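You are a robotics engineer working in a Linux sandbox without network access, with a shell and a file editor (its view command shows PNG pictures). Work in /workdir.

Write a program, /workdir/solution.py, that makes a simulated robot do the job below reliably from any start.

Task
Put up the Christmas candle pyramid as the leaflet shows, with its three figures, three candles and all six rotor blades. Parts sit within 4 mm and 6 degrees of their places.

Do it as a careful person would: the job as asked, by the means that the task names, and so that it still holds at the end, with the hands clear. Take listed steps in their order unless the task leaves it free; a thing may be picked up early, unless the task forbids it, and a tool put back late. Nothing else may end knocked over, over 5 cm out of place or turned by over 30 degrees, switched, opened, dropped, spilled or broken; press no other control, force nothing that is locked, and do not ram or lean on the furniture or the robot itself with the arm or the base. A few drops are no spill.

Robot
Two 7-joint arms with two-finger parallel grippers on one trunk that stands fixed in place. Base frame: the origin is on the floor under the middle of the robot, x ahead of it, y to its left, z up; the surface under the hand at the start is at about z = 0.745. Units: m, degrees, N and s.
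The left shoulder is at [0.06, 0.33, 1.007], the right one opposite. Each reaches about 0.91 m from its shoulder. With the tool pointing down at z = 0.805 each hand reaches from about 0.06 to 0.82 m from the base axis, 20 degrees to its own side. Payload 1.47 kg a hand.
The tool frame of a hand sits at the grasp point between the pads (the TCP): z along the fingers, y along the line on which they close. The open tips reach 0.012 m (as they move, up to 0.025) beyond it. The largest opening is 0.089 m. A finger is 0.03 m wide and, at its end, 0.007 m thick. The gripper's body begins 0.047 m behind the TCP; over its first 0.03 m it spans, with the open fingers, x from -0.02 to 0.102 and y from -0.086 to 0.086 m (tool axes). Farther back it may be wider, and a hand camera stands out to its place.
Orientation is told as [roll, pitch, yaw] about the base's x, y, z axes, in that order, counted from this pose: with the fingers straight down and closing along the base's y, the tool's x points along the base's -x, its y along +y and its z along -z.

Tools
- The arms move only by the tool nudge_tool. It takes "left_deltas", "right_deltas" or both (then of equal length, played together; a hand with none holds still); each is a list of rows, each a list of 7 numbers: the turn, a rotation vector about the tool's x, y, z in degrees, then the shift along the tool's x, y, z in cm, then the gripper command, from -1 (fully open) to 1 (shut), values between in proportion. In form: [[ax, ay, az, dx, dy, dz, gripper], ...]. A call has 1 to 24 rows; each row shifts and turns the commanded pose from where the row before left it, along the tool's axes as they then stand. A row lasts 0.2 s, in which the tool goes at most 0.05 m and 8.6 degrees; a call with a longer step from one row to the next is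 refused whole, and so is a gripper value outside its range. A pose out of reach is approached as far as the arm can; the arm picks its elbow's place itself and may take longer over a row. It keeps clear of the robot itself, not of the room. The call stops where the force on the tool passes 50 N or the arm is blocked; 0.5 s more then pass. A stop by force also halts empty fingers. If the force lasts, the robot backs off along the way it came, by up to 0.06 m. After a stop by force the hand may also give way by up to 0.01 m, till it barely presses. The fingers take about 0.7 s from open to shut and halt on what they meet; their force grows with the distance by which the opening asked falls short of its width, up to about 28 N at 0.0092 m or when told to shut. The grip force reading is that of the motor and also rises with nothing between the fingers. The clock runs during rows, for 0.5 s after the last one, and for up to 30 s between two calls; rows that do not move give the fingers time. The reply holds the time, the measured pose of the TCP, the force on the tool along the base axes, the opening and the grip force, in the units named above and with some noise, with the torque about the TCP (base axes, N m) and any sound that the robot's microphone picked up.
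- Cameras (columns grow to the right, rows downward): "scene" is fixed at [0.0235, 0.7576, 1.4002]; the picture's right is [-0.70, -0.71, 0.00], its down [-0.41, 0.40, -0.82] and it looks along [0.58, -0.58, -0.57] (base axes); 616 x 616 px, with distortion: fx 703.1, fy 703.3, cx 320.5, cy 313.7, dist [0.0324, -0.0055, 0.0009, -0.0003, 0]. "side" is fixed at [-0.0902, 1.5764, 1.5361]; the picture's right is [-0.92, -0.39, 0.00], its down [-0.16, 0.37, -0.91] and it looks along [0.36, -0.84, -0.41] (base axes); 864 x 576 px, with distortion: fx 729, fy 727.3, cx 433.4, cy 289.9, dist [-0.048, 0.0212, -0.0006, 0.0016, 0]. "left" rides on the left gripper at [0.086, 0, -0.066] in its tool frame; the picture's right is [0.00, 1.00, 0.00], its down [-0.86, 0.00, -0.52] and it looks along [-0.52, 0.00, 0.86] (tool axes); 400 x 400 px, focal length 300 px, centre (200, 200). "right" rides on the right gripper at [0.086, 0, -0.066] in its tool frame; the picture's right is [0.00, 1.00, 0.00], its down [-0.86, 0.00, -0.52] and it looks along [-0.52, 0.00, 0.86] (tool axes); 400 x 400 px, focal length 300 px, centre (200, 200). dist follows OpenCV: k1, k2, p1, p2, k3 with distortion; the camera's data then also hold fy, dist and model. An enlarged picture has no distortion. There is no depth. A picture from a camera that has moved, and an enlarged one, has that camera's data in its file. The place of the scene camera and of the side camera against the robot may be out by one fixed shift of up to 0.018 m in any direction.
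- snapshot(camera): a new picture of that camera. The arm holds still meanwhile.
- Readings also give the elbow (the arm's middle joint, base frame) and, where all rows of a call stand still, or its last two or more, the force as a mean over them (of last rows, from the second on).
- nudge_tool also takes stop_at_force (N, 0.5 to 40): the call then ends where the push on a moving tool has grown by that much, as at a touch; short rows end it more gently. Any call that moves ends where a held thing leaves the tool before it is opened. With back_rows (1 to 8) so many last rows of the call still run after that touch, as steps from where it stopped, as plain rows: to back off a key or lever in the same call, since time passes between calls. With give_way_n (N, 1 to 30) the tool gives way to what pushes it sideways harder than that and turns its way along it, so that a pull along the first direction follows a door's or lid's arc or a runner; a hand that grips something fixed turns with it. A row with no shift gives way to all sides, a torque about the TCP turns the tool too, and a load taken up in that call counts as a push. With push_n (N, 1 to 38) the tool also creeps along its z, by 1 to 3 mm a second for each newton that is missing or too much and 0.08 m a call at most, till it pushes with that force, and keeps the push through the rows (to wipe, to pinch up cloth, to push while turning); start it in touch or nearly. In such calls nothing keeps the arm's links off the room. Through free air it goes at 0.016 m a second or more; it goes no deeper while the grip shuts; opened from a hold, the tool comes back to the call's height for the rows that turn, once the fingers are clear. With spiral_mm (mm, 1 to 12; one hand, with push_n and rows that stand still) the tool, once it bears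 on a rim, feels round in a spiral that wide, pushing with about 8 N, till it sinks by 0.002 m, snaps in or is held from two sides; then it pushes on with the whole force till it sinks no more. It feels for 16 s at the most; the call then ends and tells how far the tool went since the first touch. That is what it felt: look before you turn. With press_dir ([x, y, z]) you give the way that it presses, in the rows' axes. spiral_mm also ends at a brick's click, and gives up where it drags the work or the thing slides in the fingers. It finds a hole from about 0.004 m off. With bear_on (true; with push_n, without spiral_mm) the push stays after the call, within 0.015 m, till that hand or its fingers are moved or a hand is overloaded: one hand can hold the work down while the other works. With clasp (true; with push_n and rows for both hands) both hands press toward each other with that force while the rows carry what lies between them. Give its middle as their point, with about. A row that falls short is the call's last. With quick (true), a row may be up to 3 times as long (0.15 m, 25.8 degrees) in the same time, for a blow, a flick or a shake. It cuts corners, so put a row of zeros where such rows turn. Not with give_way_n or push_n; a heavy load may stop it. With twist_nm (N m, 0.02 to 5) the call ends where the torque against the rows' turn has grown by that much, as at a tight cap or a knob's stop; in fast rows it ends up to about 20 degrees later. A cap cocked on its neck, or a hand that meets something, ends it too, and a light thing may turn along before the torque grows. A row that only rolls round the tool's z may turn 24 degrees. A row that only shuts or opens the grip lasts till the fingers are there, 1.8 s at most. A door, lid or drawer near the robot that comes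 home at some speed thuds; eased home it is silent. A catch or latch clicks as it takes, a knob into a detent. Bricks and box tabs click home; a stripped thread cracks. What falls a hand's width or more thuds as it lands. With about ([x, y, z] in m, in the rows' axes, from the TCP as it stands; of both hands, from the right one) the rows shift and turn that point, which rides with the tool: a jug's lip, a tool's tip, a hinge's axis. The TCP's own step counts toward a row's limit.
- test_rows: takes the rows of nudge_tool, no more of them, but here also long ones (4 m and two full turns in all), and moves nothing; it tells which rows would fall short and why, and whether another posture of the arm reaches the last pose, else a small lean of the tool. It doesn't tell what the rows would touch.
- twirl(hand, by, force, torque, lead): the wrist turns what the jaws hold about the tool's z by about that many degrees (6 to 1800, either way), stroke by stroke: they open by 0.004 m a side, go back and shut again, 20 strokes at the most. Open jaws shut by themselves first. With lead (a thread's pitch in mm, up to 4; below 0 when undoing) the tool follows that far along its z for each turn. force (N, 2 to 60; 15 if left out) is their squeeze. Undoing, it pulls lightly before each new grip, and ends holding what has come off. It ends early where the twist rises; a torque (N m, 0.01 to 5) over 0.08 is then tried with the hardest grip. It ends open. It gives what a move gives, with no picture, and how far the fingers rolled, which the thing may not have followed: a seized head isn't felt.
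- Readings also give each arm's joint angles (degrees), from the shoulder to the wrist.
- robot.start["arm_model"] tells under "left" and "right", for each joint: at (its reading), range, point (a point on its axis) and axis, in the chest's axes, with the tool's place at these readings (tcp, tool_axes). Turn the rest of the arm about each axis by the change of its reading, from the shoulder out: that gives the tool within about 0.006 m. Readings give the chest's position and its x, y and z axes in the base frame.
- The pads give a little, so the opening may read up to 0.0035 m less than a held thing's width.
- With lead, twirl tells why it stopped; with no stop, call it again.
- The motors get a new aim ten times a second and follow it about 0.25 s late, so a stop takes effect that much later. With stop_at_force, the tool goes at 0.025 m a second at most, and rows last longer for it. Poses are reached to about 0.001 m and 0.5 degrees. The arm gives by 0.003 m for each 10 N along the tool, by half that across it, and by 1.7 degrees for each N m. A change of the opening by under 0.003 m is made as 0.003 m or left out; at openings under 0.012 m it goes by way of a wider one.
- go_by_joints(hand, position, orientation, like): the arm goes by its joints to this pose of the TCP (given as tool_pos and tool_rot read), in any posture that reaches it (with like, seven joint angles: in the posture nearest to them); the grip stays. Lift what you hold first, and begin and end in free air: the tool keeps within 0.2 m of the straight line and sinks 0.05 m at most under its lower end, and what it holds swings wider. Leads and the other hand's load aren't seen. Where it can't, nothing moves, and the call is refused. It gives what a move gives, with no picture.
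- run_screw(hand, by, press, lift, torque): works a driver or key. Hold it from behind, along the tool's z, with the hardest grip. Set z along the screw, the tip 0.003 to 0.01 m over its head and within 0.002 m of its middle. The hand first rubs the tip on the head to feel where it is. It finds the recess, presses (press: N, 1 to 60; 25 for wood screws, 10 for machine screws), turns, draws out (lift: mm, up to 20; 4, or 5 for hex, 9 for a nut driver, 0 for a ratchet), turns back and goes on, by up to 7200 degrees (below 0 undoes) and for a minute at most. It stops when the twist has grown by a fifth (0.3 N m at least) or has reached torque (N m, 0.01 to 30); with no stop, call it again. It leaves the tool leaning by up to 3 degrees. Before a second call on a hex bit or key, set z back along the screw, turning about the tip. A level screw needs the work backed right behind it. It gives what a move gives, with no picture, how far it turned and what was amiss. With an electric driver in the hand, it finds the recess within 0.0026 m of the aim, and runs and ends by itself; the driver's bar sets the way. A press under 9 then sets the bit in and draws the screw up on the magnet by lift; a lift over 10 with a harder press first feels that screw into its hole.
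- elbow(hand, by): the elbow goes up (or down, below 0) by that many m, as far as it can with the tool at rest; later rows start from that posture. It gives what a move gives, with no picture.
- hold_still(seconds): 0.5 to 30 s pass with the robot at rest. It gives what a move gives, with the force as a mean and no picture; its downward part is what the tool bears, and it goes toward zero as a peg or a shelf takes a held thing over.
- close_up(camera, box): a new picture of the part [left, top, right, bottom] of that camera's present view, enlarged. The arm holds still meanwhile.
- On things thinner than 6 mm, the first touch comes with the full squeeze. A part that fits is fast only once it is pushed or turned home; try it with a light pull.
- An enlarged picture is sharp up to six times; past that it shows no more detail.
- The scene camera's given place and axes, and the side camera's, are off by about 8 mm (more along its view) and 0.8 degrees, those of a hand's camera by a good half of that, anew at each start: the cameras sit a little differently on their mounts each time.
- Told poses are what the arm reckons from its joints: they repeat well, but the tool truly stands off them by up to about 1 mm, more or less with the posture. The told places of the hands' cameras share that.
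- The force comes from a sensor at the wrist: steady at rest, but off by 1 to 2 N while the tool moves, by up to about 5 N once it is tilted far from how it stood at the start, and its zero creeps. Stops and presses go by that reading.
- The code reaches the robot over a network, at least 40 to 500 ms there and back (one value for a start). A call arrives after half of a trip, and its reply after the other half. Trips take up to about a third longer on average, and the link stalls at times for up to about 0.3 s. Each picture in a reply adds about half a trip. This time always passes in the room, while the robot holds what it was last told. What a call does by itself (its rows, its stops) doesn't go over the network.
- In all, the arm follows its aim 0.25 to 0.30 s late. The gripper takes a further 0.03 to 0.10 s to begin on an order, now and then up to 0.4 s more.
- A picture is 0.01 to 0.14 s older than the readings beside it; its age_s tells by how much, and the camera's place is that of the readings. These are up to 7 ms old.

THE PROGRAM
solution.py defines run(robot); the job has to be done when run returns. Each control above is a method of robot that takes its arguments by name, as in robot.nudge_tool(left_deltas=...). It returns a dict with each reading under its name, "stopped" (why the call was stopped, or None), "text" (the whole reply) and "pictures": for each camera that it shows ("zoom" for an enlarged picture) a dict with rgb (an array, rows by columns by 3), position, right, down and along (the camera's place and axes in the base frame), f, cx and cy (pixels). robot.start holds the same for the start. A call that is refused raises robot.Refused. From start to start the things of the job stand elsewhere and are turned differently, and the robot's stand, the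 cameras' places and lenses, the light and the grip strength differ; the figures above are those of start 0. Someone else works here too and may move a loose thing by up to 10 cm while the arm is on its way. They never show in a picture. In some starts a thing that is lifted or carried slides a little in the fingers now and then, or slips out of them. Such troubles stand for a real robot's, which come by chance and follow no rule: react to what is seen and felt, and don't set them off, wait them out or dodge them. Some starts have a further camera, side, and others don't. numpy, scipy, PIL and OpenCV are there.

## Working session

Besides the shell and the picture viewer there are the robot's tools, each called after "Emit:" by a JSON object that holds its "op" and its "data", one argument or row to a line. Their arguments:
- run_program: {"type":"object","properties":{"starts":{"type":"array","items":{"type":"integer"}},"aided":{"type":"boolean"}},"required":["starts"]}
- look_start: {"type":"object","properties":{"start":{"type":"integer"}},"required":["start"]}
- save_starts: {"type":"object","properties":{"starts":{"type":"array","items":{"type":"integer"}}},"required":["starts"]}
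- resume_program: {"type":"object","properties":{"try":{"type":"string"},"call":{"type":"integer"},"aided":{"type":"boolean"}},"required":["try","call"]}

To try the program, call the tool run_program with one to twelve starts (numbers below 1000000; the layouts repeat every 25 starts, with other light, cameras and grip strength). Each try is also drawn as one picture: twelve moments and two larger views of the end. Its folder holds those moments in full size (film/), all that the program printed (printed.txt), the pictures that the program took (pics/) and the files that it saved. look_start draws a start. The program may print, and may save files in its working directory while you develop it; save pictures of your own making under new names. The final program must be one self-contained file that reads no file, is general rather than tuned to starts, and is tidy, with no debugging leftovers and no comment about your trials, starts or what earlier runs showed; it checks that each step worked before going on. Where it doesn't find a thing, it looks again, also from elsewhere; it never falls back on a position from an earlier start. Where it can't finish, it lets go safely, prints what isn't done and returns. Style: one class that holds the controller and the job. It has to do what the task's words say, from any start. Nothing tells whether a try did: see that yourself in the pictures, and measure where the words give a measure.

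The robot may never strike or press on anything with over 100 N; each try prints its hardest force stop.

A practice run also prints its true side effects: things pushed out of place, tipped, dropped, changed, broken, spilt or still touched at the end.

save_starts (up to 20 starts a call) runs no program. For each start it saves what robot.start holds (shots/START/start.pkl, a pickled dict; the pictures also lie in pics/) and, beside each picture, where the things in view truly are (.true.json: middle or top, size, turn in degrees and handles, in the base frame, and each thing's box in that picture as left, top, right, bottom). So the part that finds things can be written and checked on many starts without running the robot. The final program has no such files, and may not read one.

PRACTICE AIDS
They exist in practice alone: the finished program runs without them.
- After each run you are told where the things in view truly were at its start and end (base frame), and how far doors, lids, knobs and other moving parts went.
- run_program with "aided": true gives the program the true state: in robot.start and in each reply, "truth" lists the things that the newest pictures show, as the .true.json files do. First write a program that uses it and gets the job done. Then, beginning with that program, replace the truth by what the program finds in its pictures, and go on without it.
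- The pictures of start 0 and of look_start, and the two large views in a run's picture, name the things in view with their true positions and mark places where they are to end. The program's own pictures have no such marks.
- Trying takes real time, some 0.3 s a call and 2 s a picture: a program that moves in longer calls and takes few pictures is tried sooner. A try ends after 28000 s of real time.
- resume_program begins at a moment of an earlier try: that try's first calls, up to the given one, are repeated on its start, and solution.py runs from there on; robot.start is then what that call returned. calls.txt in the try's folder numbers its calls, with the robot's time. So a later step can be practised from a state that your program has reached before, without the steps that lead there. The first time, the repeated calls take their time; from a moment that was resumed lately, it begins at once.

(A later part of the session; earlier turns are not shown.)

View /workdir/tmp/a.png

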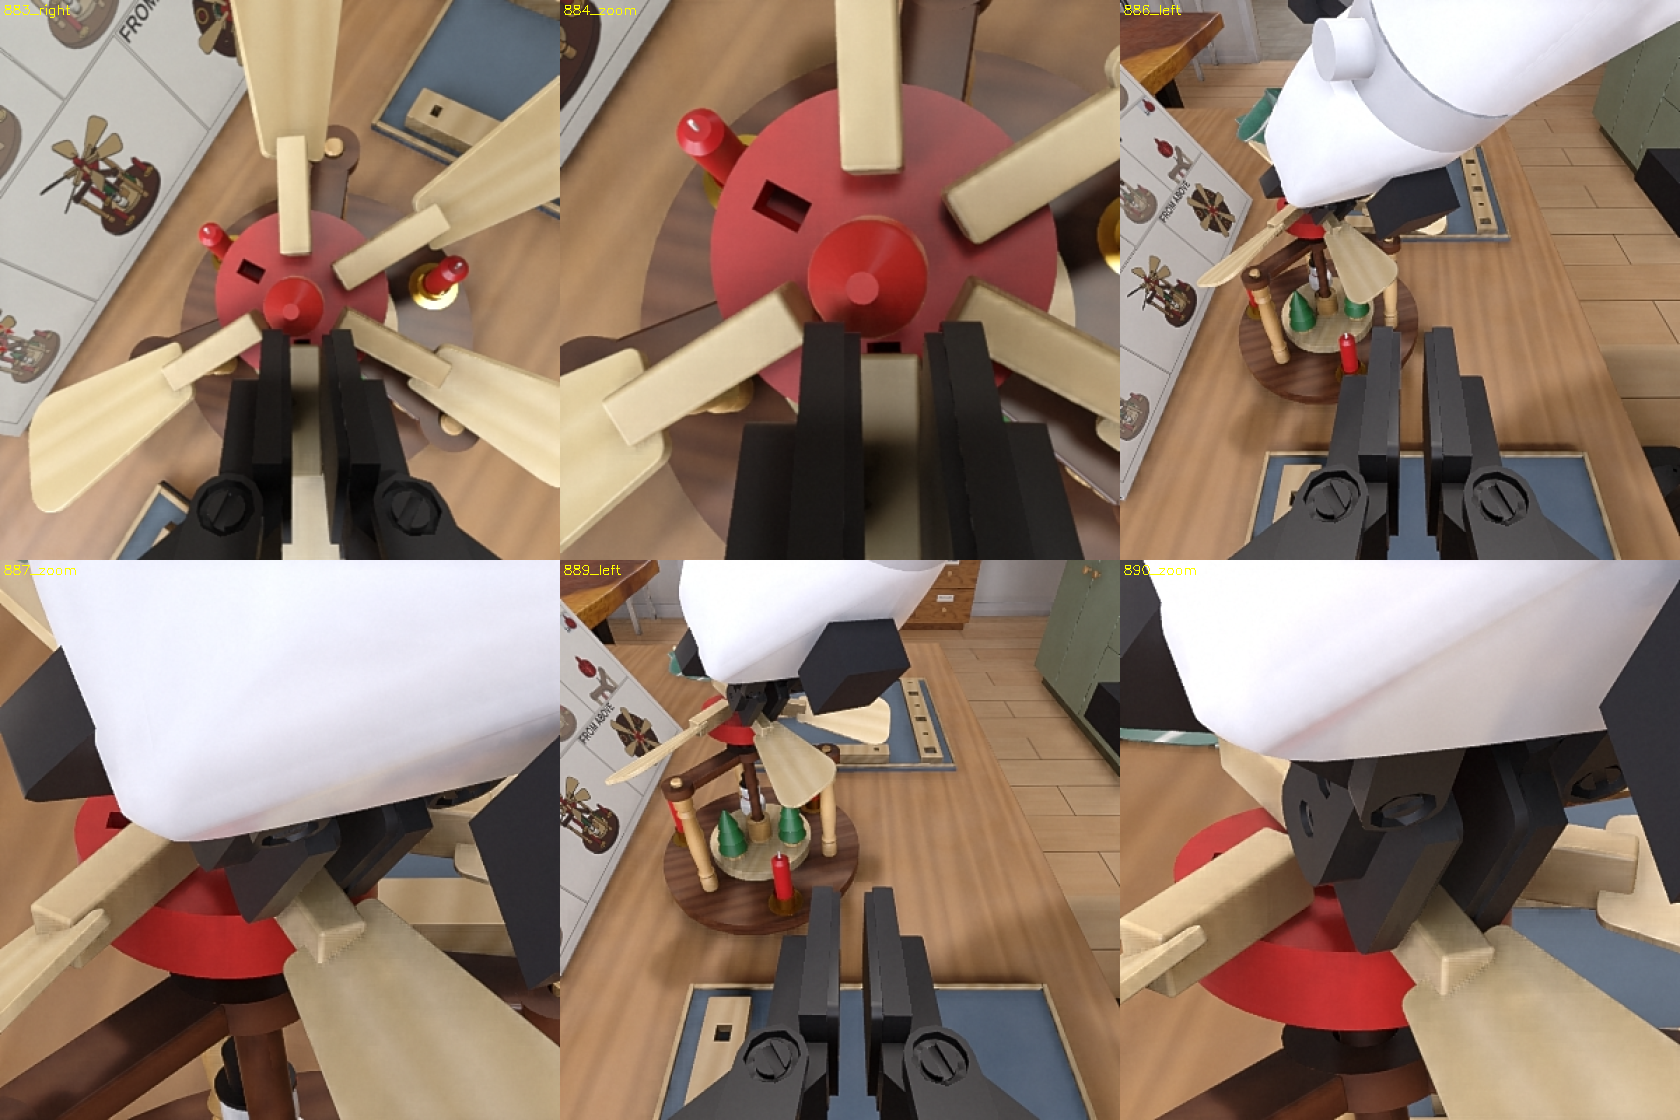

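```bash
cd /workdir && md5sum solution.py tmp/final_036.py && wc -l solution.py && grep -nE "open\(|pickle|np\.load|imread|imwrite|truth|start ?[0-9]|trial|TODO|debug" solution.py | head; python3 -c "import ast;t=ast.parse(open('solution.py').read());print([ (type(n).__name__,n.name) for n in t.body if isinstance(n,(ast.ClassDef,))]); print([n.name for n in t.body if isinstance(n,ast.FunctionDef)])"; ls runs | tail -20
```

```text
ca4a71afbb13be9a08c71f4675e4a745  solution.py
ca4a71afbb13be9a08c71f4675e4a745  tmp/final_036.py
2227 solution.py
[('ClassDef', 'Setback'), ('ClassDef', 'PyramidBuilder')]
['shift', 'turn', 'screw', 'spun', 'inverse', 'apply', 'norm', 'unit', 'angle_between', 'heading', 'polar', 'distance_field', 'along', 'edge_rows', 'lathe', 'prism', 'solid', 'rounded', 'box', 'body', 'thinned', 'project', 'sample', 'framed', 'hidden', 'visible_edges', 'edge_strength', 'fit', 'best_guess', 'turned', 'around', 'tray', 'tip_depth', 'finger_poses', 'hand_balls', 'hand_bodies', 'whole_hand', 'hand_sketch', 'leaning', 'arm_chain', 'forward', 'first_guess', 'solve', 'link_balls', 'carried', 'dots', 'clearance', 'mount_error', 'make_view', 'tints', 'table_tint', 'blank', 'study', 'explain', 'main_colour', 'probes', 'likeness', 'region', 'resting_turns', 'plausibility', 'lowest', 'first_poses', 'candidates', 'overlap', 'appraise', 'detect', 'in_racks', 'seating', 'rod_grips', 'bar_grips', 'usable', 'seat_risk', 'spins', 'levelled', 'tilt', 'twist', 'pushed', 'squeeze', 'run']
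035_start76
035_start77
035_start81
036_start82
036_start84
036_start85
036_start87
037_start100
037_start101
037_start102
037_start103
038_start104
038_start105
038_start106
038_start107
039_start108
039_start109
039_start110
039_start111
040_start108
```

```bash
cd /workdir && wc -l src/*.py && grep -n "    def " src/e_job.py && ls runs/039_start108 && tail -40 runs/039_start108/printed.txt
```

```text
   322 src/a_geo.py
    62 src/b_parts.py
   170 src/c_arm.py
   307 src/d_find.py
   127 src/d_grip.py
  1239 src/e_job.py
  2227 total
10:    def __init__(self, robot):
35:    def tool(self, hand):
40:    def joints(self, hand):
43:    def gap(self, hand):
46:    def force(self, hand):
49:    def load_pose(self, hand):
54:    def all_of(self, *kinds):
57:    def obstacles(self, *but):
60:    def surroundings(self, *but):
63:    def floor(self, spots):
68:    def children(self, parent):
71:    def family(self, thing):
74:    def relocate(self, thing, pose):
80:    def lose(self, thing):
86:    def lose_tray(self, holder):
92:    def missing(self):
95:    def to_do(self, kind):
98:    def due(self):
102:    def free_seats(self, kind):
108:    def seat_under(self, thing):
120:    def note_if_seated(self, thing, slack=0.0):
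131:    def nudge(self, hand, rows, **options):
135:    def check_load(self, hand):
143:    def set_jaws(self, hand, opening):
147:    def glide(self, hand, goal, step=10 * MM, touch=None):
165:    def slide(self, hand, way, step=10 * MM, touch=None):
168:    def hop(self, hand, joints):
181:    def swing(self, hand, first, last):
192:    def arm_balls(self, hand, joints):
199:    def room(self, hand, joints):
208:    def is_free(self, hand, path, margin):
214:    def raised(self, hand, joints, height):
225:    def stepped_out(self, hand, joints):
236:    def route(self, hand, goal, margin):
251:    def travel(self, hand, goal, margin=0.025):
263:    def go_to(self, hand, poses):
270:    def reach(self, hand, pose):
284:    def move(self, hand, pose):
288:    def park(self, hand):
295:    def clear_for(self, hand):
300:    def camera(self, hand, tool):
303:    def picture(self, hand, points=None, margin=12):
322:    def calibrate(self, hand):
335:    def viewpoints(self, hand, target, distance, slant, side):
343:    def survey(self, shots):
361:    def prepare(self, views, *but):
371:    def enter(self, thing, views):
379:    def confirm(self, guess):
393:    def recognise(self, kinds, views, where):
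410:    def take_stock(self):
426:    def search_round(self, spot):
442:    def search(self):
455:    def find_plinth(self):
465:    def outlook(self, hand, base, points, seen, unlike, pitches=(0,)):
490:    def shows(self, views, thing, least):
495:    def misfit(self, thing, pose):
504:    def locate(self, thing, views, spread, members=(), guesses=None, least=SEEN):
521:    def rotor_at_rest(self, hub):
529:    def locate_holder(self, holder, views):
541:    def check_grip(self, view):
550:    def side_views(self, hand, points):
556:        def drawback(pose):
573:    def measure_grip(self, views):
582:        def worth(result):
586:        def fitted(axis, angles, spread):
602:    def hand_costs(self, hand, thing, tools, opening, rise, leeway=0.0):
616:    def chart(self, thing, pose, rise, extra=0.0, is_seat=False):
637:    def seat_costs(self, kind):
646:    def stopovers(self, thing, attitude):
665:    def examine(self, thing, chart, side, grip):
673:    def seat_charts(self, thing):
680:    def stop_charts(self, thing, *attitudes):
684:    def cheapest_way(self, thing, start, ends, stops=(), limit=np.inf):
711:    def plan_from(self, thing, start):
726:    def plan(self, thing):
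735:    def best_spin(self, hub, blade):
752:    def plan_spin(self, hub, angle):
770:    def plan_shove(self, thing):
797:    def best_hold(self, hand, poses, extras, rise):
809:    def is_covered(self, thing):
818:    def inspect(self, plan):
836:    def turned_over(self, blade, views):
846:    def grasp(self, plan):
865:    def let_go(self, hand, thing, width):
869:    def spin(self, plan, angle):
882:    def shove(self, thing):
895:    def press_home(self, plan):
903:    def take(self, plan):
921:    def lift(self, hand, idle):
935:    def wriggle(self, hand):
944:    def release(self, hand):
949:    def resting_places(self, load, attitude):
955:    def put_down(self, hand):
974:    def insert(self, hand, goal):
982:        def offset():
999:    def choose_seat(self, hand):
1006:    def place(self, hand, seat):
1012:        def hover(height):
1015:        def mouth(radius):
1019:        def outline():
1052:    def verify(self, hand, thing, holder, seat):
1064:    def is_home(self, thing, views, slack=0.0):
1074:    def look_again(self, thing):
1090:    def get_ready(self):
1103:    def deliver(self, hand):
1116:    def line_up(self, blade):
1126:    def fetch(self, loose):
1143:    def check_rotor(self):
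1156:    def check_assembly(self):
1172:    def advance(self):
1192:    def recover(self):
1200:    def build(self):
1213:    def leave(self):
1227:    def run(self):
calls.txt
film
film.png
pics
printed.txt
solution.py
Setback: the fir lies otherwise than it seemed.
Setback: the pillar is not where it was.
Setback: the blade is not where it should be.
Setback: no grip suited the blade as it lay.
Setback: the blade lies the other way up.
Setback: no grip suited the blade as it lay.
Setback: the blade lies the other way up.
Setback: no grip suited the blade as it lay.
Setback: the blade lies the other way up.
Setback: no grip suited the blade as it lay.
Setback: no grip suited the blade as it lay.
Setback: no grip suited the blade as it lay.
Setback: the blade lies the other way up.
Setback: no grip suited the blade as it lay.
Setback: the blade lies otherwise than it seemed.
The pyramid is up.
```

```bash
cd /workdir && sed -n 1,420p src/e_job.py
```

```text
# ---------------------------------------------------------------- the controller and the job

class Setback(Exception):
    """A step failed in a way that a fresh look and another try may mend."""


class PyramidBuilder:
    def __init__(self, robot):
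        self.robot = robot
        self.state = robot.start
        self.arms = {hand: arm_chain(robot.start, hand) for hand in HANDS}
        self.aim = {hand: self.tool(hand) for hand in HANDS}
        self.opening = dict.fromkeys(HANDS, WIDEST)
        self.held = dict.fromkeys(HANDS)
        self.parked = dict.fromkeys(HANDS, False)
        self.mount_error = dict.fromkeys(HANDS, np.eye(4))
        self.wood = {}
        self.things = []
        self.clues = []
        self.phantoms = []
        self.busy_with = None
        self.vain_searches = 0
        self.final_checks = 0
        self.shaken = False
        self.finished = False
        self.luck = np.random.default_rng(0)
        scene = robot.start["pictures"]["scene"]
        eye, sight = np.array(scene["position"]), np.array(scene["along"])
        self.bench = turn("z", heading(eye + sight * (TABLE - eye[2]) / sight[2])) @ shift(0.65, 0, TABLE)

    # ------------------------------------------------------------ readings

    def tool(self, hand):
        pose = shift(*self.state[hand + "_tool_pos"])
        pose[:3, :3] = Rotation.from_euler("xyz", self.state[hand + "_tool_rot"], degrees=True).as_matrix()
        return pose @ TOOL_DOWN

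    def joints(self, hand):
        return np.radians(self.state[hand + "_joint angles"])

    def gap(self, hand):
        return self.state[hand + "_finger_gap"]

    def force(self, hand):
        return np.array(self.state[hand + "_ft_force"])

    def load_pose(self, hand):
        return self.tool(hand) @ self.held[hand].in_hand

    # ------------------------------------------------------------ what is where

    def all_of(self, *kinds):
        return [thing for thing in self.things if thing.kind in kinds]

    def obstacles(self, *but):
        return [thing for thing in self.things if all(thing is not other for other in (*self.held.values(), *but))]

    def surroundings(self, *but):
        return [(thing.shape, thing.pose) for thing in self.obstacles(*but)]

    def floor(self, spots):
        """The height of the table, or of a tray's floor, at each of the spots."""
        probes = dots(np.c_[spots[:, :2], np.full(len(spots), TABLE + 3 * MM)])[:, None]
        return TABLE + 6 * MM * (clearance(probes, self.all_of("frame tray", "blade tray"), table=False) < 0)

    def children(self, parent):
        return [thing for thing in self.things if thing.parent is parent]

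    def family(self, thing):
        return [thing] + [member for child in self.children(thing) for member in self.family(child)]

    def relocate(self, thing, pose):
        """Notes a thing's new pose; what is mounted on it goes along."""
        change = pose @ inverse(thing.pose)
        for member in self.family(thing):
            member.pose = change @ member.pose

    def lose(self, thing):
        """Drops a thing from the stock, keeping its last place as a clue for the search."""
        self.clues.append(apply(thing.pose, thing.shape.middle))
        family = self.family(thing)
        self.things = [other for other in self.things if all(other is not member for member in family)]

    def lose_tray(self, holder):
        """Drops a tray that has been moved from the stock, and the loose things that were on it."""
        self.lose(holder)
        self.things = [thing for thing in self.things if thing.kind not in SEATS or thing.parent
                       or holder.shape.distance(apply(inverse(holder.pose), thing.pose[:3, 3]) * [1, 1, 0]) > MM]

    def missing(self):
        return [kind for kind, count in KIT.items() if len(self.all_of(kind)) < count]

    def to_do(self, kind):
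        return KIT[kind] - sum(thing.parent is not None for thing in self.all_of(kind))

    def due(self):
        """The kinds of the first step of the leaflet that is not done."""
        return next((kinds for kinds in ORDER if any(map(self.to_do, kinds))), ())

    def free_seats(self, kind):
        """What takes a part of this kind, and the open places on it."""
        holder = self.all_of(SEATS[kind].holder)[0]
        taken = [child.seat for child in self.children(holder)]
        return holder, [seat for seat in SEATS[kind].places if not any(np.allclose(seat, other) for other in taken)]

    def seat_under(self, thing):
        """The open place that a thing stands in, all the way or not, and the thing's pose from there; or None."""
        holders = self.all_of(SEATS[thing.kind].holder) if thing.kind in SEATS else []
        if holders and (holders[0].parent or holders[0].kind == "plinth"):
            slack = 2.5 if thing.kind in ("hub", "blade") else 1
            for seat in self.free_seats(thing.kind)[1]:
                off = inverse(holders[0].pose @ seat) @ thing.pose
                askew = np.degrees(norm(twist(off, spins(thing.kind))).min()) if thing.kind in KEYED else tilt(off)
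                if norm(off[:2, 3]) < 3 * MM * slack and askew < 6 * slack and abs(off[2, 3]) < SEATS[thing.kind].depth:
                    return Record(holder=holders[0], seat=seat, off=off)
        return None

    def note_if_seated(self, thing, slack=0.0):
        """Counts a thing as done if it is home in an open place, or was pressed there as far as it goes."""
        place = self.seat_under(thing)
        if place and place.off[2, 3] < (3.2 + 2 * thing.presses) * MM + slack:
            thing.parent, thing.seat = place.holder, place.seat
            if thing.kind not in ("hub", "blade"):
                thing.pose = place.holder.pose @ place.seat @ turn("z", heading(place.off[:2, 0]))
        return thing.parent is not None

    # ------------------------------------------------------------ moving

    def nudge(self, hand, rows, **options):
        grip = float(np.clip(1 - 2 * self.opening[hand] / WIDEST, -1, 1))
        self.state = self.robot.nudge_tool(**{hand + "_deltas": [[*map(float, row), grip] for row in rows]}, **options)

    def check_load(self, hand):
        load = self.held[hand]
        if load and self.gap(hand) < 0.5 * load.width:
            load.pose, self.held[hand] = self.load_pose(hand), None
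            self.lose(load)
            self.shaken = True
            raise Setback(f"the {load.kind} slipped out of the fingers")

    def set_jaws(self, hand, opening):
        self.opening[hand] = opening
        self.nudge(hand, np.zeros((1, 6)))

    def glide(self, hand, goal, step=10 * MM, touch=None):
        """Moves the tool along a straight line; False if something stopped it."""
        start, self.parked[hand] = self.aim[hand], False
        way, spin = (inverse(start) @ goal)[:3, 3], twist(start, goal)
        count = int(max(norm(way) / step, np.degrees(norm(spin)) / 4)) + 1
        rows = [np.r_[np.degrees(spin), 100 * Rotation.from_rotvec(-spin * i / count).apply(way)] / count
                for i in range(count)]
        for first in range(0, count, 24):
            self.nudge(hand, rows[first:first + 24], **({"stop_at_force": touch} if touch else {}))
            if self.state["stopped"]:
                break
        share = (inverse(start) @ self.tool(hand))[:3, 3] @ way / max(way @ way, 1e-9) if self.state["stopped"] else 1
        self.aim[hand] = start @ screw(np.r_[way * share, spin * np.clip(share, 0, 1)])
        if norm((self.aim[hand] - self.tool(hand))[:3, 3]) > 4 * MM:
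            self.aim[hand] = self.tool(hand)
        self.check_load(hand)
        return not self.state["stopped"]

    def slide(self, hand, way, step=10 * MM, touch=None):
        return self.glide(hand, shift(*way) @ self.aim[hand], step, touch)

    def hop(self, hand, joints):
        """Goes to a near posture by the joints; False if the robot declines."""
        pose = forward(self.arms[hand], joints[None])[0][0]
        angles = Rotation.from_matrix((pose @ TOOL_DOWN)[:3, :3]).as_euler("xyz", degrees=True)
        try:
            self.state = self.robot.go_by_joints(hand=hand, position=pose[:3, 3].tolist(),
                                                 orientation=angles.tolist(), like=np.degrees(joints).tolist())
        except self.robot.Refused:
            return False
        self.aim[hand], self.parked[hand] = self.tool(hand) if self.state["stopped"] else pose, False
        self.check_load(hand)
        return True

    def swing(self, hand, first, last):
        """Goes from one planned posture to the next; if the joints can't keep to the plan, the tool feels its way."""
        planned, actual = (forward(self.arms[hand], np.linspace(start, last, 5)[1:])[0]
                           for start in (first, self.joints(hand)))
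        if norm((actual - planned)[:, :3, 3]).max() > 12 * MM or not self.hop(hand, last):
            for pose in planned:
                if not self.glide(hand, pose, 20 * MM, touch=10):
                    break
        if self.state["stopped"]:
            raise Setback(f"the {hand} arm was stopped on its way")

    def arm_balls(self, hand, joints):
        """Balls round an arm, its fingers and what it holds, for rows of joint angles."""
        balls, load = whole_hand(self.gap(hand)), self.held[hand]
        if load:
            balls = np.vstack([balls, dots(apply(load.in_hand, thinned(load.shape.skin, 5 * MM)))])
        return np.hstack([carried(forward(self.arms[hand], joints)[0], balls), link_balls(self.arms[hand], joints)])

    def room(self, hand, joints):
        """How far the arm stays from everything else, for rows of joint angles."""
        other = HANDS[hand == "left"]
        mine = self.arm_balls(hand, joints)
        theirs = self.arm_balls(other, self.joints(other)[None])[0]
        big, theirs = mine[:, mine[0, :, 3] > 15 * MM], theirs[theirs[:, 3] > 15 * MM]
        apart = norm(big[:, :, None, :3] - theirs[:, :3]) - big[:, :, None, 3] - theirs[:, 3]
        return np.minimum(clearance(mine, self.obstacles()), apart.min((1, 2)) - 0.04)

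    def is_free(self, hand, path, margin):
        """Whether a run of postures keeps the margin, or gains on it from ends that have less."""
        room, tools = self.room(hand, path), forward(self.arms[hand], path)[0][:, :3, 3]
        return np.all(room >= np.min([np.full(len(path), margin), room[0] - 2 * MM + 0.1 * norm(tools - tools[0]),
                                      room[-1] - 2 * MM + 0.1 * norm(tools - tools[-1])], 0))

    def raised(self, hand, joints, height):
        """A posture like this one with the tool at least that high, drawn in if need be."""
        pose = forward(self.arms[hand], joints[None])[0][0]
        rise = height - pose[2, 3]
        if rise < 5 * MM:
            return joints
        inward = polar(1, heading(self.arms[hand].points[0] - pose[:3, 3]))
        poses = [shift(*(rise * UP + back * inward)) @ pose for back in (0, 0.03, 0.08, -0.05)]
        found, strain = solve(self.arms[hand], np.array(poses), joints)
        return found[np.argmax(np.isfinite(strain))] if np.isfinite(strain).any() else joints

    def stepped_out(self, hand, joints):
        """A posture a step aside from this one, from which the way up is as free as can be."""
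        pose, best, most = forward(self.arms[hand], joints[None])[0][0], joints, -np.inf
        for way in [np.zeros(3)] + [polar(*step) for step in product((0.05, 0.1), range(0, 360, 45))]:
            steps = np.vstack([np.linspace(0 * way, way, 6)[1:], np.linspace(way, way + 0.18 * UP, 13)[1:]])
            path, strain = solve(self.arms[hand], np.array([shift(*step) @ pose for step in steps]), joints)
            worth = self.room(hand, path).min() - 0.03 * norm(way) if np.isfinite(strain[:9]).all() else -np.inf
            if worth > most:
                best, most = path[4], worth
        return best

    def route(self, hand, goal, margin):
        """The lowest way by the joints to the goal posture that keeps the margin, as a list of postures, or None."""
        start = self.joints(hand)
        floor = forward(self.arms[hand], np.array([start, goal]))[0][:, 2, 3].min()
        for aside in (False, True):
            first, last = (self.stepped_out(hand, end) if aside else end for end in (start, goal))
            for rise in (0, 0.03, 0.06, 0.09, 0.13, 0.18, 0.24, 0.32):
                stops = [start, first, *(self.raised(hand, end, floor + rise) for end in (first, last)), last, goal]
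                stops = [start] + [b for a, b in zip(stops, stops[1:]) if np.abs(b - a).max() > 1e-6]
                path = np.vstack([start] + [np.linspace(a, b, 3 + int(np.abs(b - a).max() / 0.02))
                                            for a, b in zip(stops, stops[1:])])
                if self.is_free(hand, path, margin):
                    return stops
        return None

    def travel(self, hand, goal, margin=0.025):
        """Goes to a posture in short hops; False, without moving, if no way is free."""
        stops = self.route(hand, goal, margin)
        if stops is None:
            return False
        for a, b in zip(stops, stops[1:]):
            hops = int(np.max(np.abs(b - a) / np.radians([30, 30, 30, 40, 50, 40, 60]))) + 1
            postures = np.linspace(a, b, hops + 1)
            for first, last in zip(postures, postures[1:]):
                self.swing(hand, first, last)
        return True

    def go_to(self, hand, poses):
        """Goes to the first of the poses that is free and not awkward; False if none can be reached."""
        joints, strain = solve(self.arms[hand], np.array(poses))
        joints = joints[np.argsort(np.arange(len(poses)) + 20 * np.maximum(strain - 2, 0))[:np.isfinite(strain).sum()]]
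        free = joints[self.room(hand, joints) > 0.015] if len(joints) else []
        return any(self.travel(hand, goal) for goal in free[:4])

    def reach(self, hand, pose):
        """Goes to a pose: straight if it is near and the line is free, else by the joints; False if no way is free."""
        tool = self.tool(hand)
        step = np.r_[(inverse(tool) @ pose)[:3, 3], twist(tool, pose)]
        if norm(step[:3]) < 0.15 and norm(step[3:]) < 0.55:
            line = [tool @ screw(step * share) for share in np.linspace(0, 1, 5 + int(norm(step[:3]) / (6 * MM)))]
            path, strain = solve(self.arms[hand], np.array(line), self.joints(hand))
            if np.isfinite(strain).all() and self.is_free(hand, path, 6 * MM):
                if not self.glide(hand, pose, 15 * MM):
                    raise Setback(f"the {hand} arm was stopped on its way")
                return True
        joints, strain = solve(self.arms[hand], pose)
        return np.isfinite(strain[0]) and any(self.travel(hand, joints[0], margin) for margin in (0.025, 0.013, 0.007))

    def move(self, hand, pose):
        if not self.reach(hand, pose):
            raise Setback(f"the {hand} arm found no free way")

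    def park(self, hand):
        shoulder = self.arms[hand].points[0]
        outward = np.sign(shoulder[1])
        self.parked[hand] = self.parked[hand] or self.go_to(hand, [
            shift(*(shoulder + polar(0.38, outward * side) + 0.1 * UP)) @ leaning(outward * side, 15)
            for side in (25, 40, 10)])

    def clear_for(self, hand):
        self.park(HANDS[hand == "left"])

    # ------------------------------------------------------------ looking

    def camera(self, hand, tool):
        return Record(pose=tool @ inverse(self.mount_error[hand]) @ CAMERA, f=300, centre=200)

    def picture(self, hand, points=None, margin=12):
        """A view from a hand's camera, enlarged on the given points if there are any."""
        tool = self.tool(hand)
        if points is None:
            shot = self.robot.snapshot(camera=hand)["pictures"][hand]
        else:
            pixels = np.clip(project(self.camera(hand, tool), points), 0, 400)
            size = int(np.clip(np.ptp(pixels, axis=0).max() + 2 * margin, 68, 400))
            left, top = np.clip((pixels.min(0) + pixels.max(0) - size) / 2, 0, 400 - size).astype(int).tolist()
            shot = self.robot.close_up(camera=hand, box=[left, top, left + size, top + size])["pictures"]["zoom"]
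        told = shift(*shot["position"])
        told[:3, :3] = Rotation.from_matrix(np.transpose([shot["right"], shot["down"], shot["along"]])).as_matrix()
        view = make_view(np.asarray(shot["rgb"]), tool @ inverse(self.mount_error[hand]) @ inverse(tool) @ told,
                         shot["f"], np.array([shot["cx"], shot["cy"]]) - 0.5, tool, self.gap(hand))
        view.side = hand
        if self.held[hand]:
            view.load = [(self.held[hand].shape, self.load_pose(hand))]
        return view

    def calibrate(self, hand):
        """Finds how the camera really sits on its mount, from pictures of the hand's own fingers."""
        self.mount_error[hand], sights = np.eye(4), []
        for opening in (WIDEST, 0.03):
            self.set_jaws(hand, opening)
            self.nudge(hand, np.zeros((2, 6)))
            for pose in finger_poses(self.gap(hand)):
                corners = MM * np.array(list(product((-19, 19), (-40, 3), (-2, 14))))
                view = self.picture(hand, apply(self.tool(hand) @ pose, corners))
                view.pose, view.hand = inverse(view.tool) @ view.pose, []
                sights.append((view, FINGER, pose))
        return mount_error(sights)

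    def viewpoints(self, hand, target, distance, slant, side):
        """Tool poses from which the camera shows the target clear of the fingers, the handiest first."""
        natural = heading(target - self.arms[hand].points[0])
        sight = apply(CAMERA, distance * unit(np.array([0, -0.2, 1])))
        return [shift(*target) @ leaning(natural + side + more_side, 32 + slant + more_slant) @ shift(*-sight)
                for more_slant, more_side in sorted(product((0, -10, 10, -20, 20, -30), (0, 25, -25, 50, -50)),
                                                    key=lambda change: 2 * abs(change[0]) + abs(change[1]))]

    def survey(self, shots):
        """Wide views, each of a (target, distance, slant, side), taken by the hand that is handiest."""
        first, second = sorted(HANDS, key=self.parked.get)
        turns = ([(hand, np.inf) for hand in HANDS if self.held[hand]]
                 or [(first, 0.1), (second, np.inf), (first, np.inf)])
        views, left_over = [], dict(enumerate(shots))
        for hand, across in turns:
            mine = [i for i, shot in left_over.items() if -shot[0][1] * np.sign(self.arms[hand].points[0, 1]) < across]
            if mine and not self.held[hand]:
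                self.clear_for(hand)
                self.set_jaws(hand, NARROW)
            while mine:
                nearest = mine.pop(np.argmin([norm(shots[i][0] - self.tool(hand)[:3, 3]) for i in mine]))
                if self.go_to(hand, self.viewpoints(hand, *shots[nearest])):
                    views.append(self.picture(hand))
                    del left_over[nearest]
        return views

    def prepare(self, views, *but):
        """Readies views for a search, with the known things taken out of them."""
        for view in views:
            if view.side not in self.wood:
                self.wood[view.side] = table_tint([other for other in views if other.side == view.side])
            study(view, self.wood[view.side])
            for thing in self.obstacles(*but):
                explain(view, thing)
        return views

    def enter(self, thing, views):
        """Adds a find to the stock, unless it is one too many or clashes with a known thing."""
        if thing.kind in self.missing() and overlap(thing.shape, thing.pose, self.obstacles()) < 0.45:
            self.things.append(thing)
            self.note_if_seated(thing)
            for view in views:
                explain(view, thing)

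    def confirm(self, guess):
        """The thing as two close views show it, or None if it is not there."""
        middle = apply(guess.pose, guess.shape.middle)
        views = self.prepare(self.survey([(middle, 0.16 + guess.shape.radius, 20, side) for side in (35, -35)]))
        if not views:
            return None
        found = [appraise(guess.kind, guess.pose, views, self.obstacles()),
                 *detect(guess.kind, views, region(middle, 0.04, lowest(guess.shape, guess.pose) + 0.03),
                         self.obstacles(), 1, self.luck)]
        best = max(found, key=lambda thing: thing.merit)
        # Views from two sides can disagree by a millimetre or two, so each also gets its own say.
        alone = np.mean([appraise(best.kind, best.pose, [view], self.obstacles()).merit for view in views])
        return best if max(best.merit, alone) > (0.85 - 0.05 * self.vain_searches) * SURE[best.kind] else None

    def recognise(self, kinds, views, where):
        """Adds the missing things of these kinds that the views show; doubtful ones get a closer look."""
        for doubts, kind in product((0, 0, 3), kinds):
            count = KIT[kind] - len(self.all_of(kind))
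            known = self.obstacles() + [phantom for phantom in self.phantoms if phantom.kind == kind]
            for guess in detect(kind, views, where, known, count, self.luck) if count and views else ():
                if guess.merit > SURE[kind]:
                    self.enter(guess, views)
                elif (doubts and guess.merit > 0.3 * SURE[kind] and kind in self.missing()
                      and overlap(guess.shape, guess.pose, self.obstacles()) < 0.45):
                    doubts -= 1
                    thing = self.confirm(guess)
                    if thing:
                        self.enter(thing, views)
                    else:
                        self.phantoms.append(guess)

    def take_stock(self):
        """Looks over the whole bench for whatever is not accounted for."""
        jitter = self.luck.uniform(-0.06, 0.06, 2) * bool(self.things)
        spots = [apply(self.bench, np.r_[jitter + spot, 0])
                 for spot in product((-0.15, 0.12), (-0.44, -0.25, -0.06, 0.13, 0.32))]
        views = self.prepare(self.survey([(spot, 0.42, 0, 0) for spot in spots]))
        self.recognise(FIXTURES, views, region(self.bench[:3, 3], 0.65))
        shots = [(apply(holder.pose, np.array([0.08, 0, 0.04])), 0.3, 30, side)
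                 for holder in self.all_of("frame tray") for side in (30, -30)]
        shots += [(apply(holder.pose, np.array([x, y, 0.02])), 0.3, 20, side) for holder in self.all_of("blade tray")
                  for x, y, side in ((-0.13, 0.1, -50), (-0.13, -0.1, 50), (0.1, 0, 0))]
```

```bash
cd /workdir && sed -n 486,602p src/e_job.py
```

```text
            worth.append(shown.mean() + min(angle_between(sight, other_sight), 18) / 30 + min(sight[2], 0.7)
                         - 4 * norm(change[:3]) - 0.004 * abs(change[3]))
        return poses[good[np.argmax(worth)]]

    def shows(self, views, thing, least):
        """Whether the views should show at least that many points of a thing's edges."""
        others = self.surroundings(thing)
        return sum(len(visible_edges(view, thing.shape, thing.pose, others, 200)[0]) for view in views) >= least

    def misfit(self, thing, pose):
        """How far above its seat, or above the table or tray under it, a pose would leave a thing."""
        if thing.parent:
            holder = thing.parent
            return pose[2, 3] - thing.seat[2, 3] - holder.pose[2, 3] + self.misfit(holder, holder.pose)
        points = apply(pose, thing.shape.skin)
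        foot = points[np.argmin(points[:, 2])]
        return foot[2] - self.floor(foot[None])[0]

    def locate(self, thing, views, spread, members=(), guesses=None, least=SEEN):
        """Fits a thing, with these of its parts, to the views; tells the share of its edges that they confirm."""
        sights = [(view, member.shape, inverse(thing.pose) @ member.pose)
                  for member in (thing, *members) for view in views]
        others = self.surroundings(*(self.family(thing) if guesses else [thing]))
        pose, support = max((fit(sights, guess, spread, others=others) for guess in guesses or [thing.pose]),
                            key=lambda result: result[1] - norm(twist(thing.pose, result[0])) / 50)
        # Pictures are least sure of depth: a thing that seems to hover or sink a little is set on what bears it.
        off = self.misfit(thing, pose)
        if 0.8 * MM < abs(off) < 7 * MM and not (thing.kind == "blade" and tilt(pose) < 15):
            borne = shift(0, 0, np.sign(off) * 0.5 * MM - off) @ pose
            level = fit(sights, borne, (2, 2, 0.02, *spread[3:]), others=others)
            pose, support = level if level[1] > (0.8 if abs(off) < 3.2 * MM else 1) * support else (pose, support)
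        if support > least:
            self.relocate(thing, pose)
        return support

    def rotor_at_rest(self, hub):
        """How the hub should sit: with its shaft, it leans toward the side that has more blades."""
        weight = sum((child.seat[:3, 0] for child in self.children(hub)), np.zeros(3))
        weight /= max(norm(weight), 1)
        foot = (self.all_of("plinth")[0].pose @ hub.parent.parent.seat @ hub.parent.seat @ hub.seat)[:3, 3]
        lean = screw(np.r_[3 * MM * weight, 0.1 * np.cross(UP, weight)])
        return shift(*foot) @ turn("z", heading(hub.pose[:3, 0])) @ lean

    def locate_holder(self, holder, views):
        """Finds what takes the parts in wide views; the turntable and the hub may have spun, and the hub tipped."""
        members = [child for child in self.children(holder) if child.kind in (*FIGURES, "blade")]
        poses = [holder.pose] + ([self.rotor_at_rest(holder)] if holder.kind == "hub" else [])
        least = 0.7 * SEEN if holder.kind == "plinth" else SEEN
        for reach in (60, 180) if holder.kind in ("turntable", "hub") else (0,):
            guesses = [spun(self.all_of("plinth")[0].pose[:3, 3], angle) @ pose
                       for pose, angle in product(poses, range(-reach, reach + 1, 20))]
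            if self.locate(holder, views, PLAY[holder.kind], members, guesses, least) > least:
                return True
        return False

    def check_grip(self, view):
        """Refines how the held part sits in the fingers; False if it seems to have slid."""
        load, view.load = self.held[view.side], []
        sights, pivot = [(view, load.shape, np.eye(4))], view.tool @ PADS
        pose, support = fit(sights, view.tool @ load.gripped, (0.5, 0.4, 0.5, 1.5, 1, 1.5), pivot)
        _, elsewhere = fit(sights, view.tool @ load.gripped, (5, 0.5, 5, 2, 12, 2), pivot)
        load.in_hand, view.load = inverse(view.tool) @ pose, [(load.shape, pose)]
        return support > max(SEEN, elsewhere - 0.1)

    def side_views(self, hand, points):
        """A view across this hand's fingers from the other hand's camera, set right by the fingers in it; or none."""
        other, tool, target = HANDS[hand == "left"], self.tool(hand), points.mean(0)
        screens = hand_bodies(tool, self.gap(hand))
        small = [item for item in self.surroundings() if item[0].radius < 0.1]

        def drawback(pose):
            eye = self.camera(other, pose).pose[:3, 3]
            across = min(abs(unit(eye - target) @ tool[:3, 1]), 0.7)
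            return hidden(points, eye, screens + small).mean() + 2 * norm(eye - target) - 2.5 * across

        self.set_jaws(other, NARROW)
        poses = [pose for distance, side in product((0.3, 0.38), (-35, 35))
                 for pose in self.viewpoints(other, target, distance, 25, side)]
        if not self.go_to(other, sorted(poses, key=drawback)):
            return []
        view = self.picture(other, np.vstack([points, apply(screens[0][1], FINGER_POINTS)]))
        self.park(other)
        view.hand, view.load = view.hand + screens, [(self.held[hand].shape, self.load_pose(hand))]
        error, support = fit([(view, *finger) for finger in screens[:2]], np.eye(4), (2, 2, 2, 0.1, 0.1, 0.1))
        view.pose = inverse(error) @ view.pose
        return [view] if support > 0.7 * SEEN else []

    def measure_grip(self, views):
        """Finds anew how the held part sits in the fingers; False if it can't be made out there."""
        load, tool = self.held[views[0].side], views[0].tool
        for view in views:
            view.load = []
        sights, pivot = [(view, load.shape, np.eye(4)) for view in views], tool @ PADS
        reach = 4 if len(views) > 1 else 1.2  # the hand's own view alone is unsure of depth
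        before = tool @ load.gripped

        def worth(result):
            moved = norm(apply(result[0] @ inverse(before), pivot[:3, 3]) - pivot[:3, 3])
            return result[1] - norm(twist(before, result[0])) / 3 - moved / (60 * MM)

        def fitted(axis, angles, spread):
            return [fit(sights, pivot @ turn(axis, angle) @ inverse(pivot) @ before, spread, pivot) for angle in angles]

        results = fitted("y", (0, -14, 14, -30, 30), (reach, 0.5, reach, 1.5, 7, 1.5))
        if load.kind in FIGURES:
            # Held by a narrow rim, a figure can also roll toward either pad.
            results += fitted("x", (-18, -9, 9, 18), (reach, 1.5, reach, 4, 7, 3))
        pose, support = max(results, key=worth)
        if support > 0.85 * SEEN:
            load.gripped = load.in_hand = inverse(tool) @ pose
        for view in views:
            view.load = [(load.shape, tool @ load.in_hand)]
        return support > 0.85 * SEEN

    # ------------------------------------------------------------ planning

    def hand_costs(self, hand, thing, tools, opening, rise, leeway=0.0):
```

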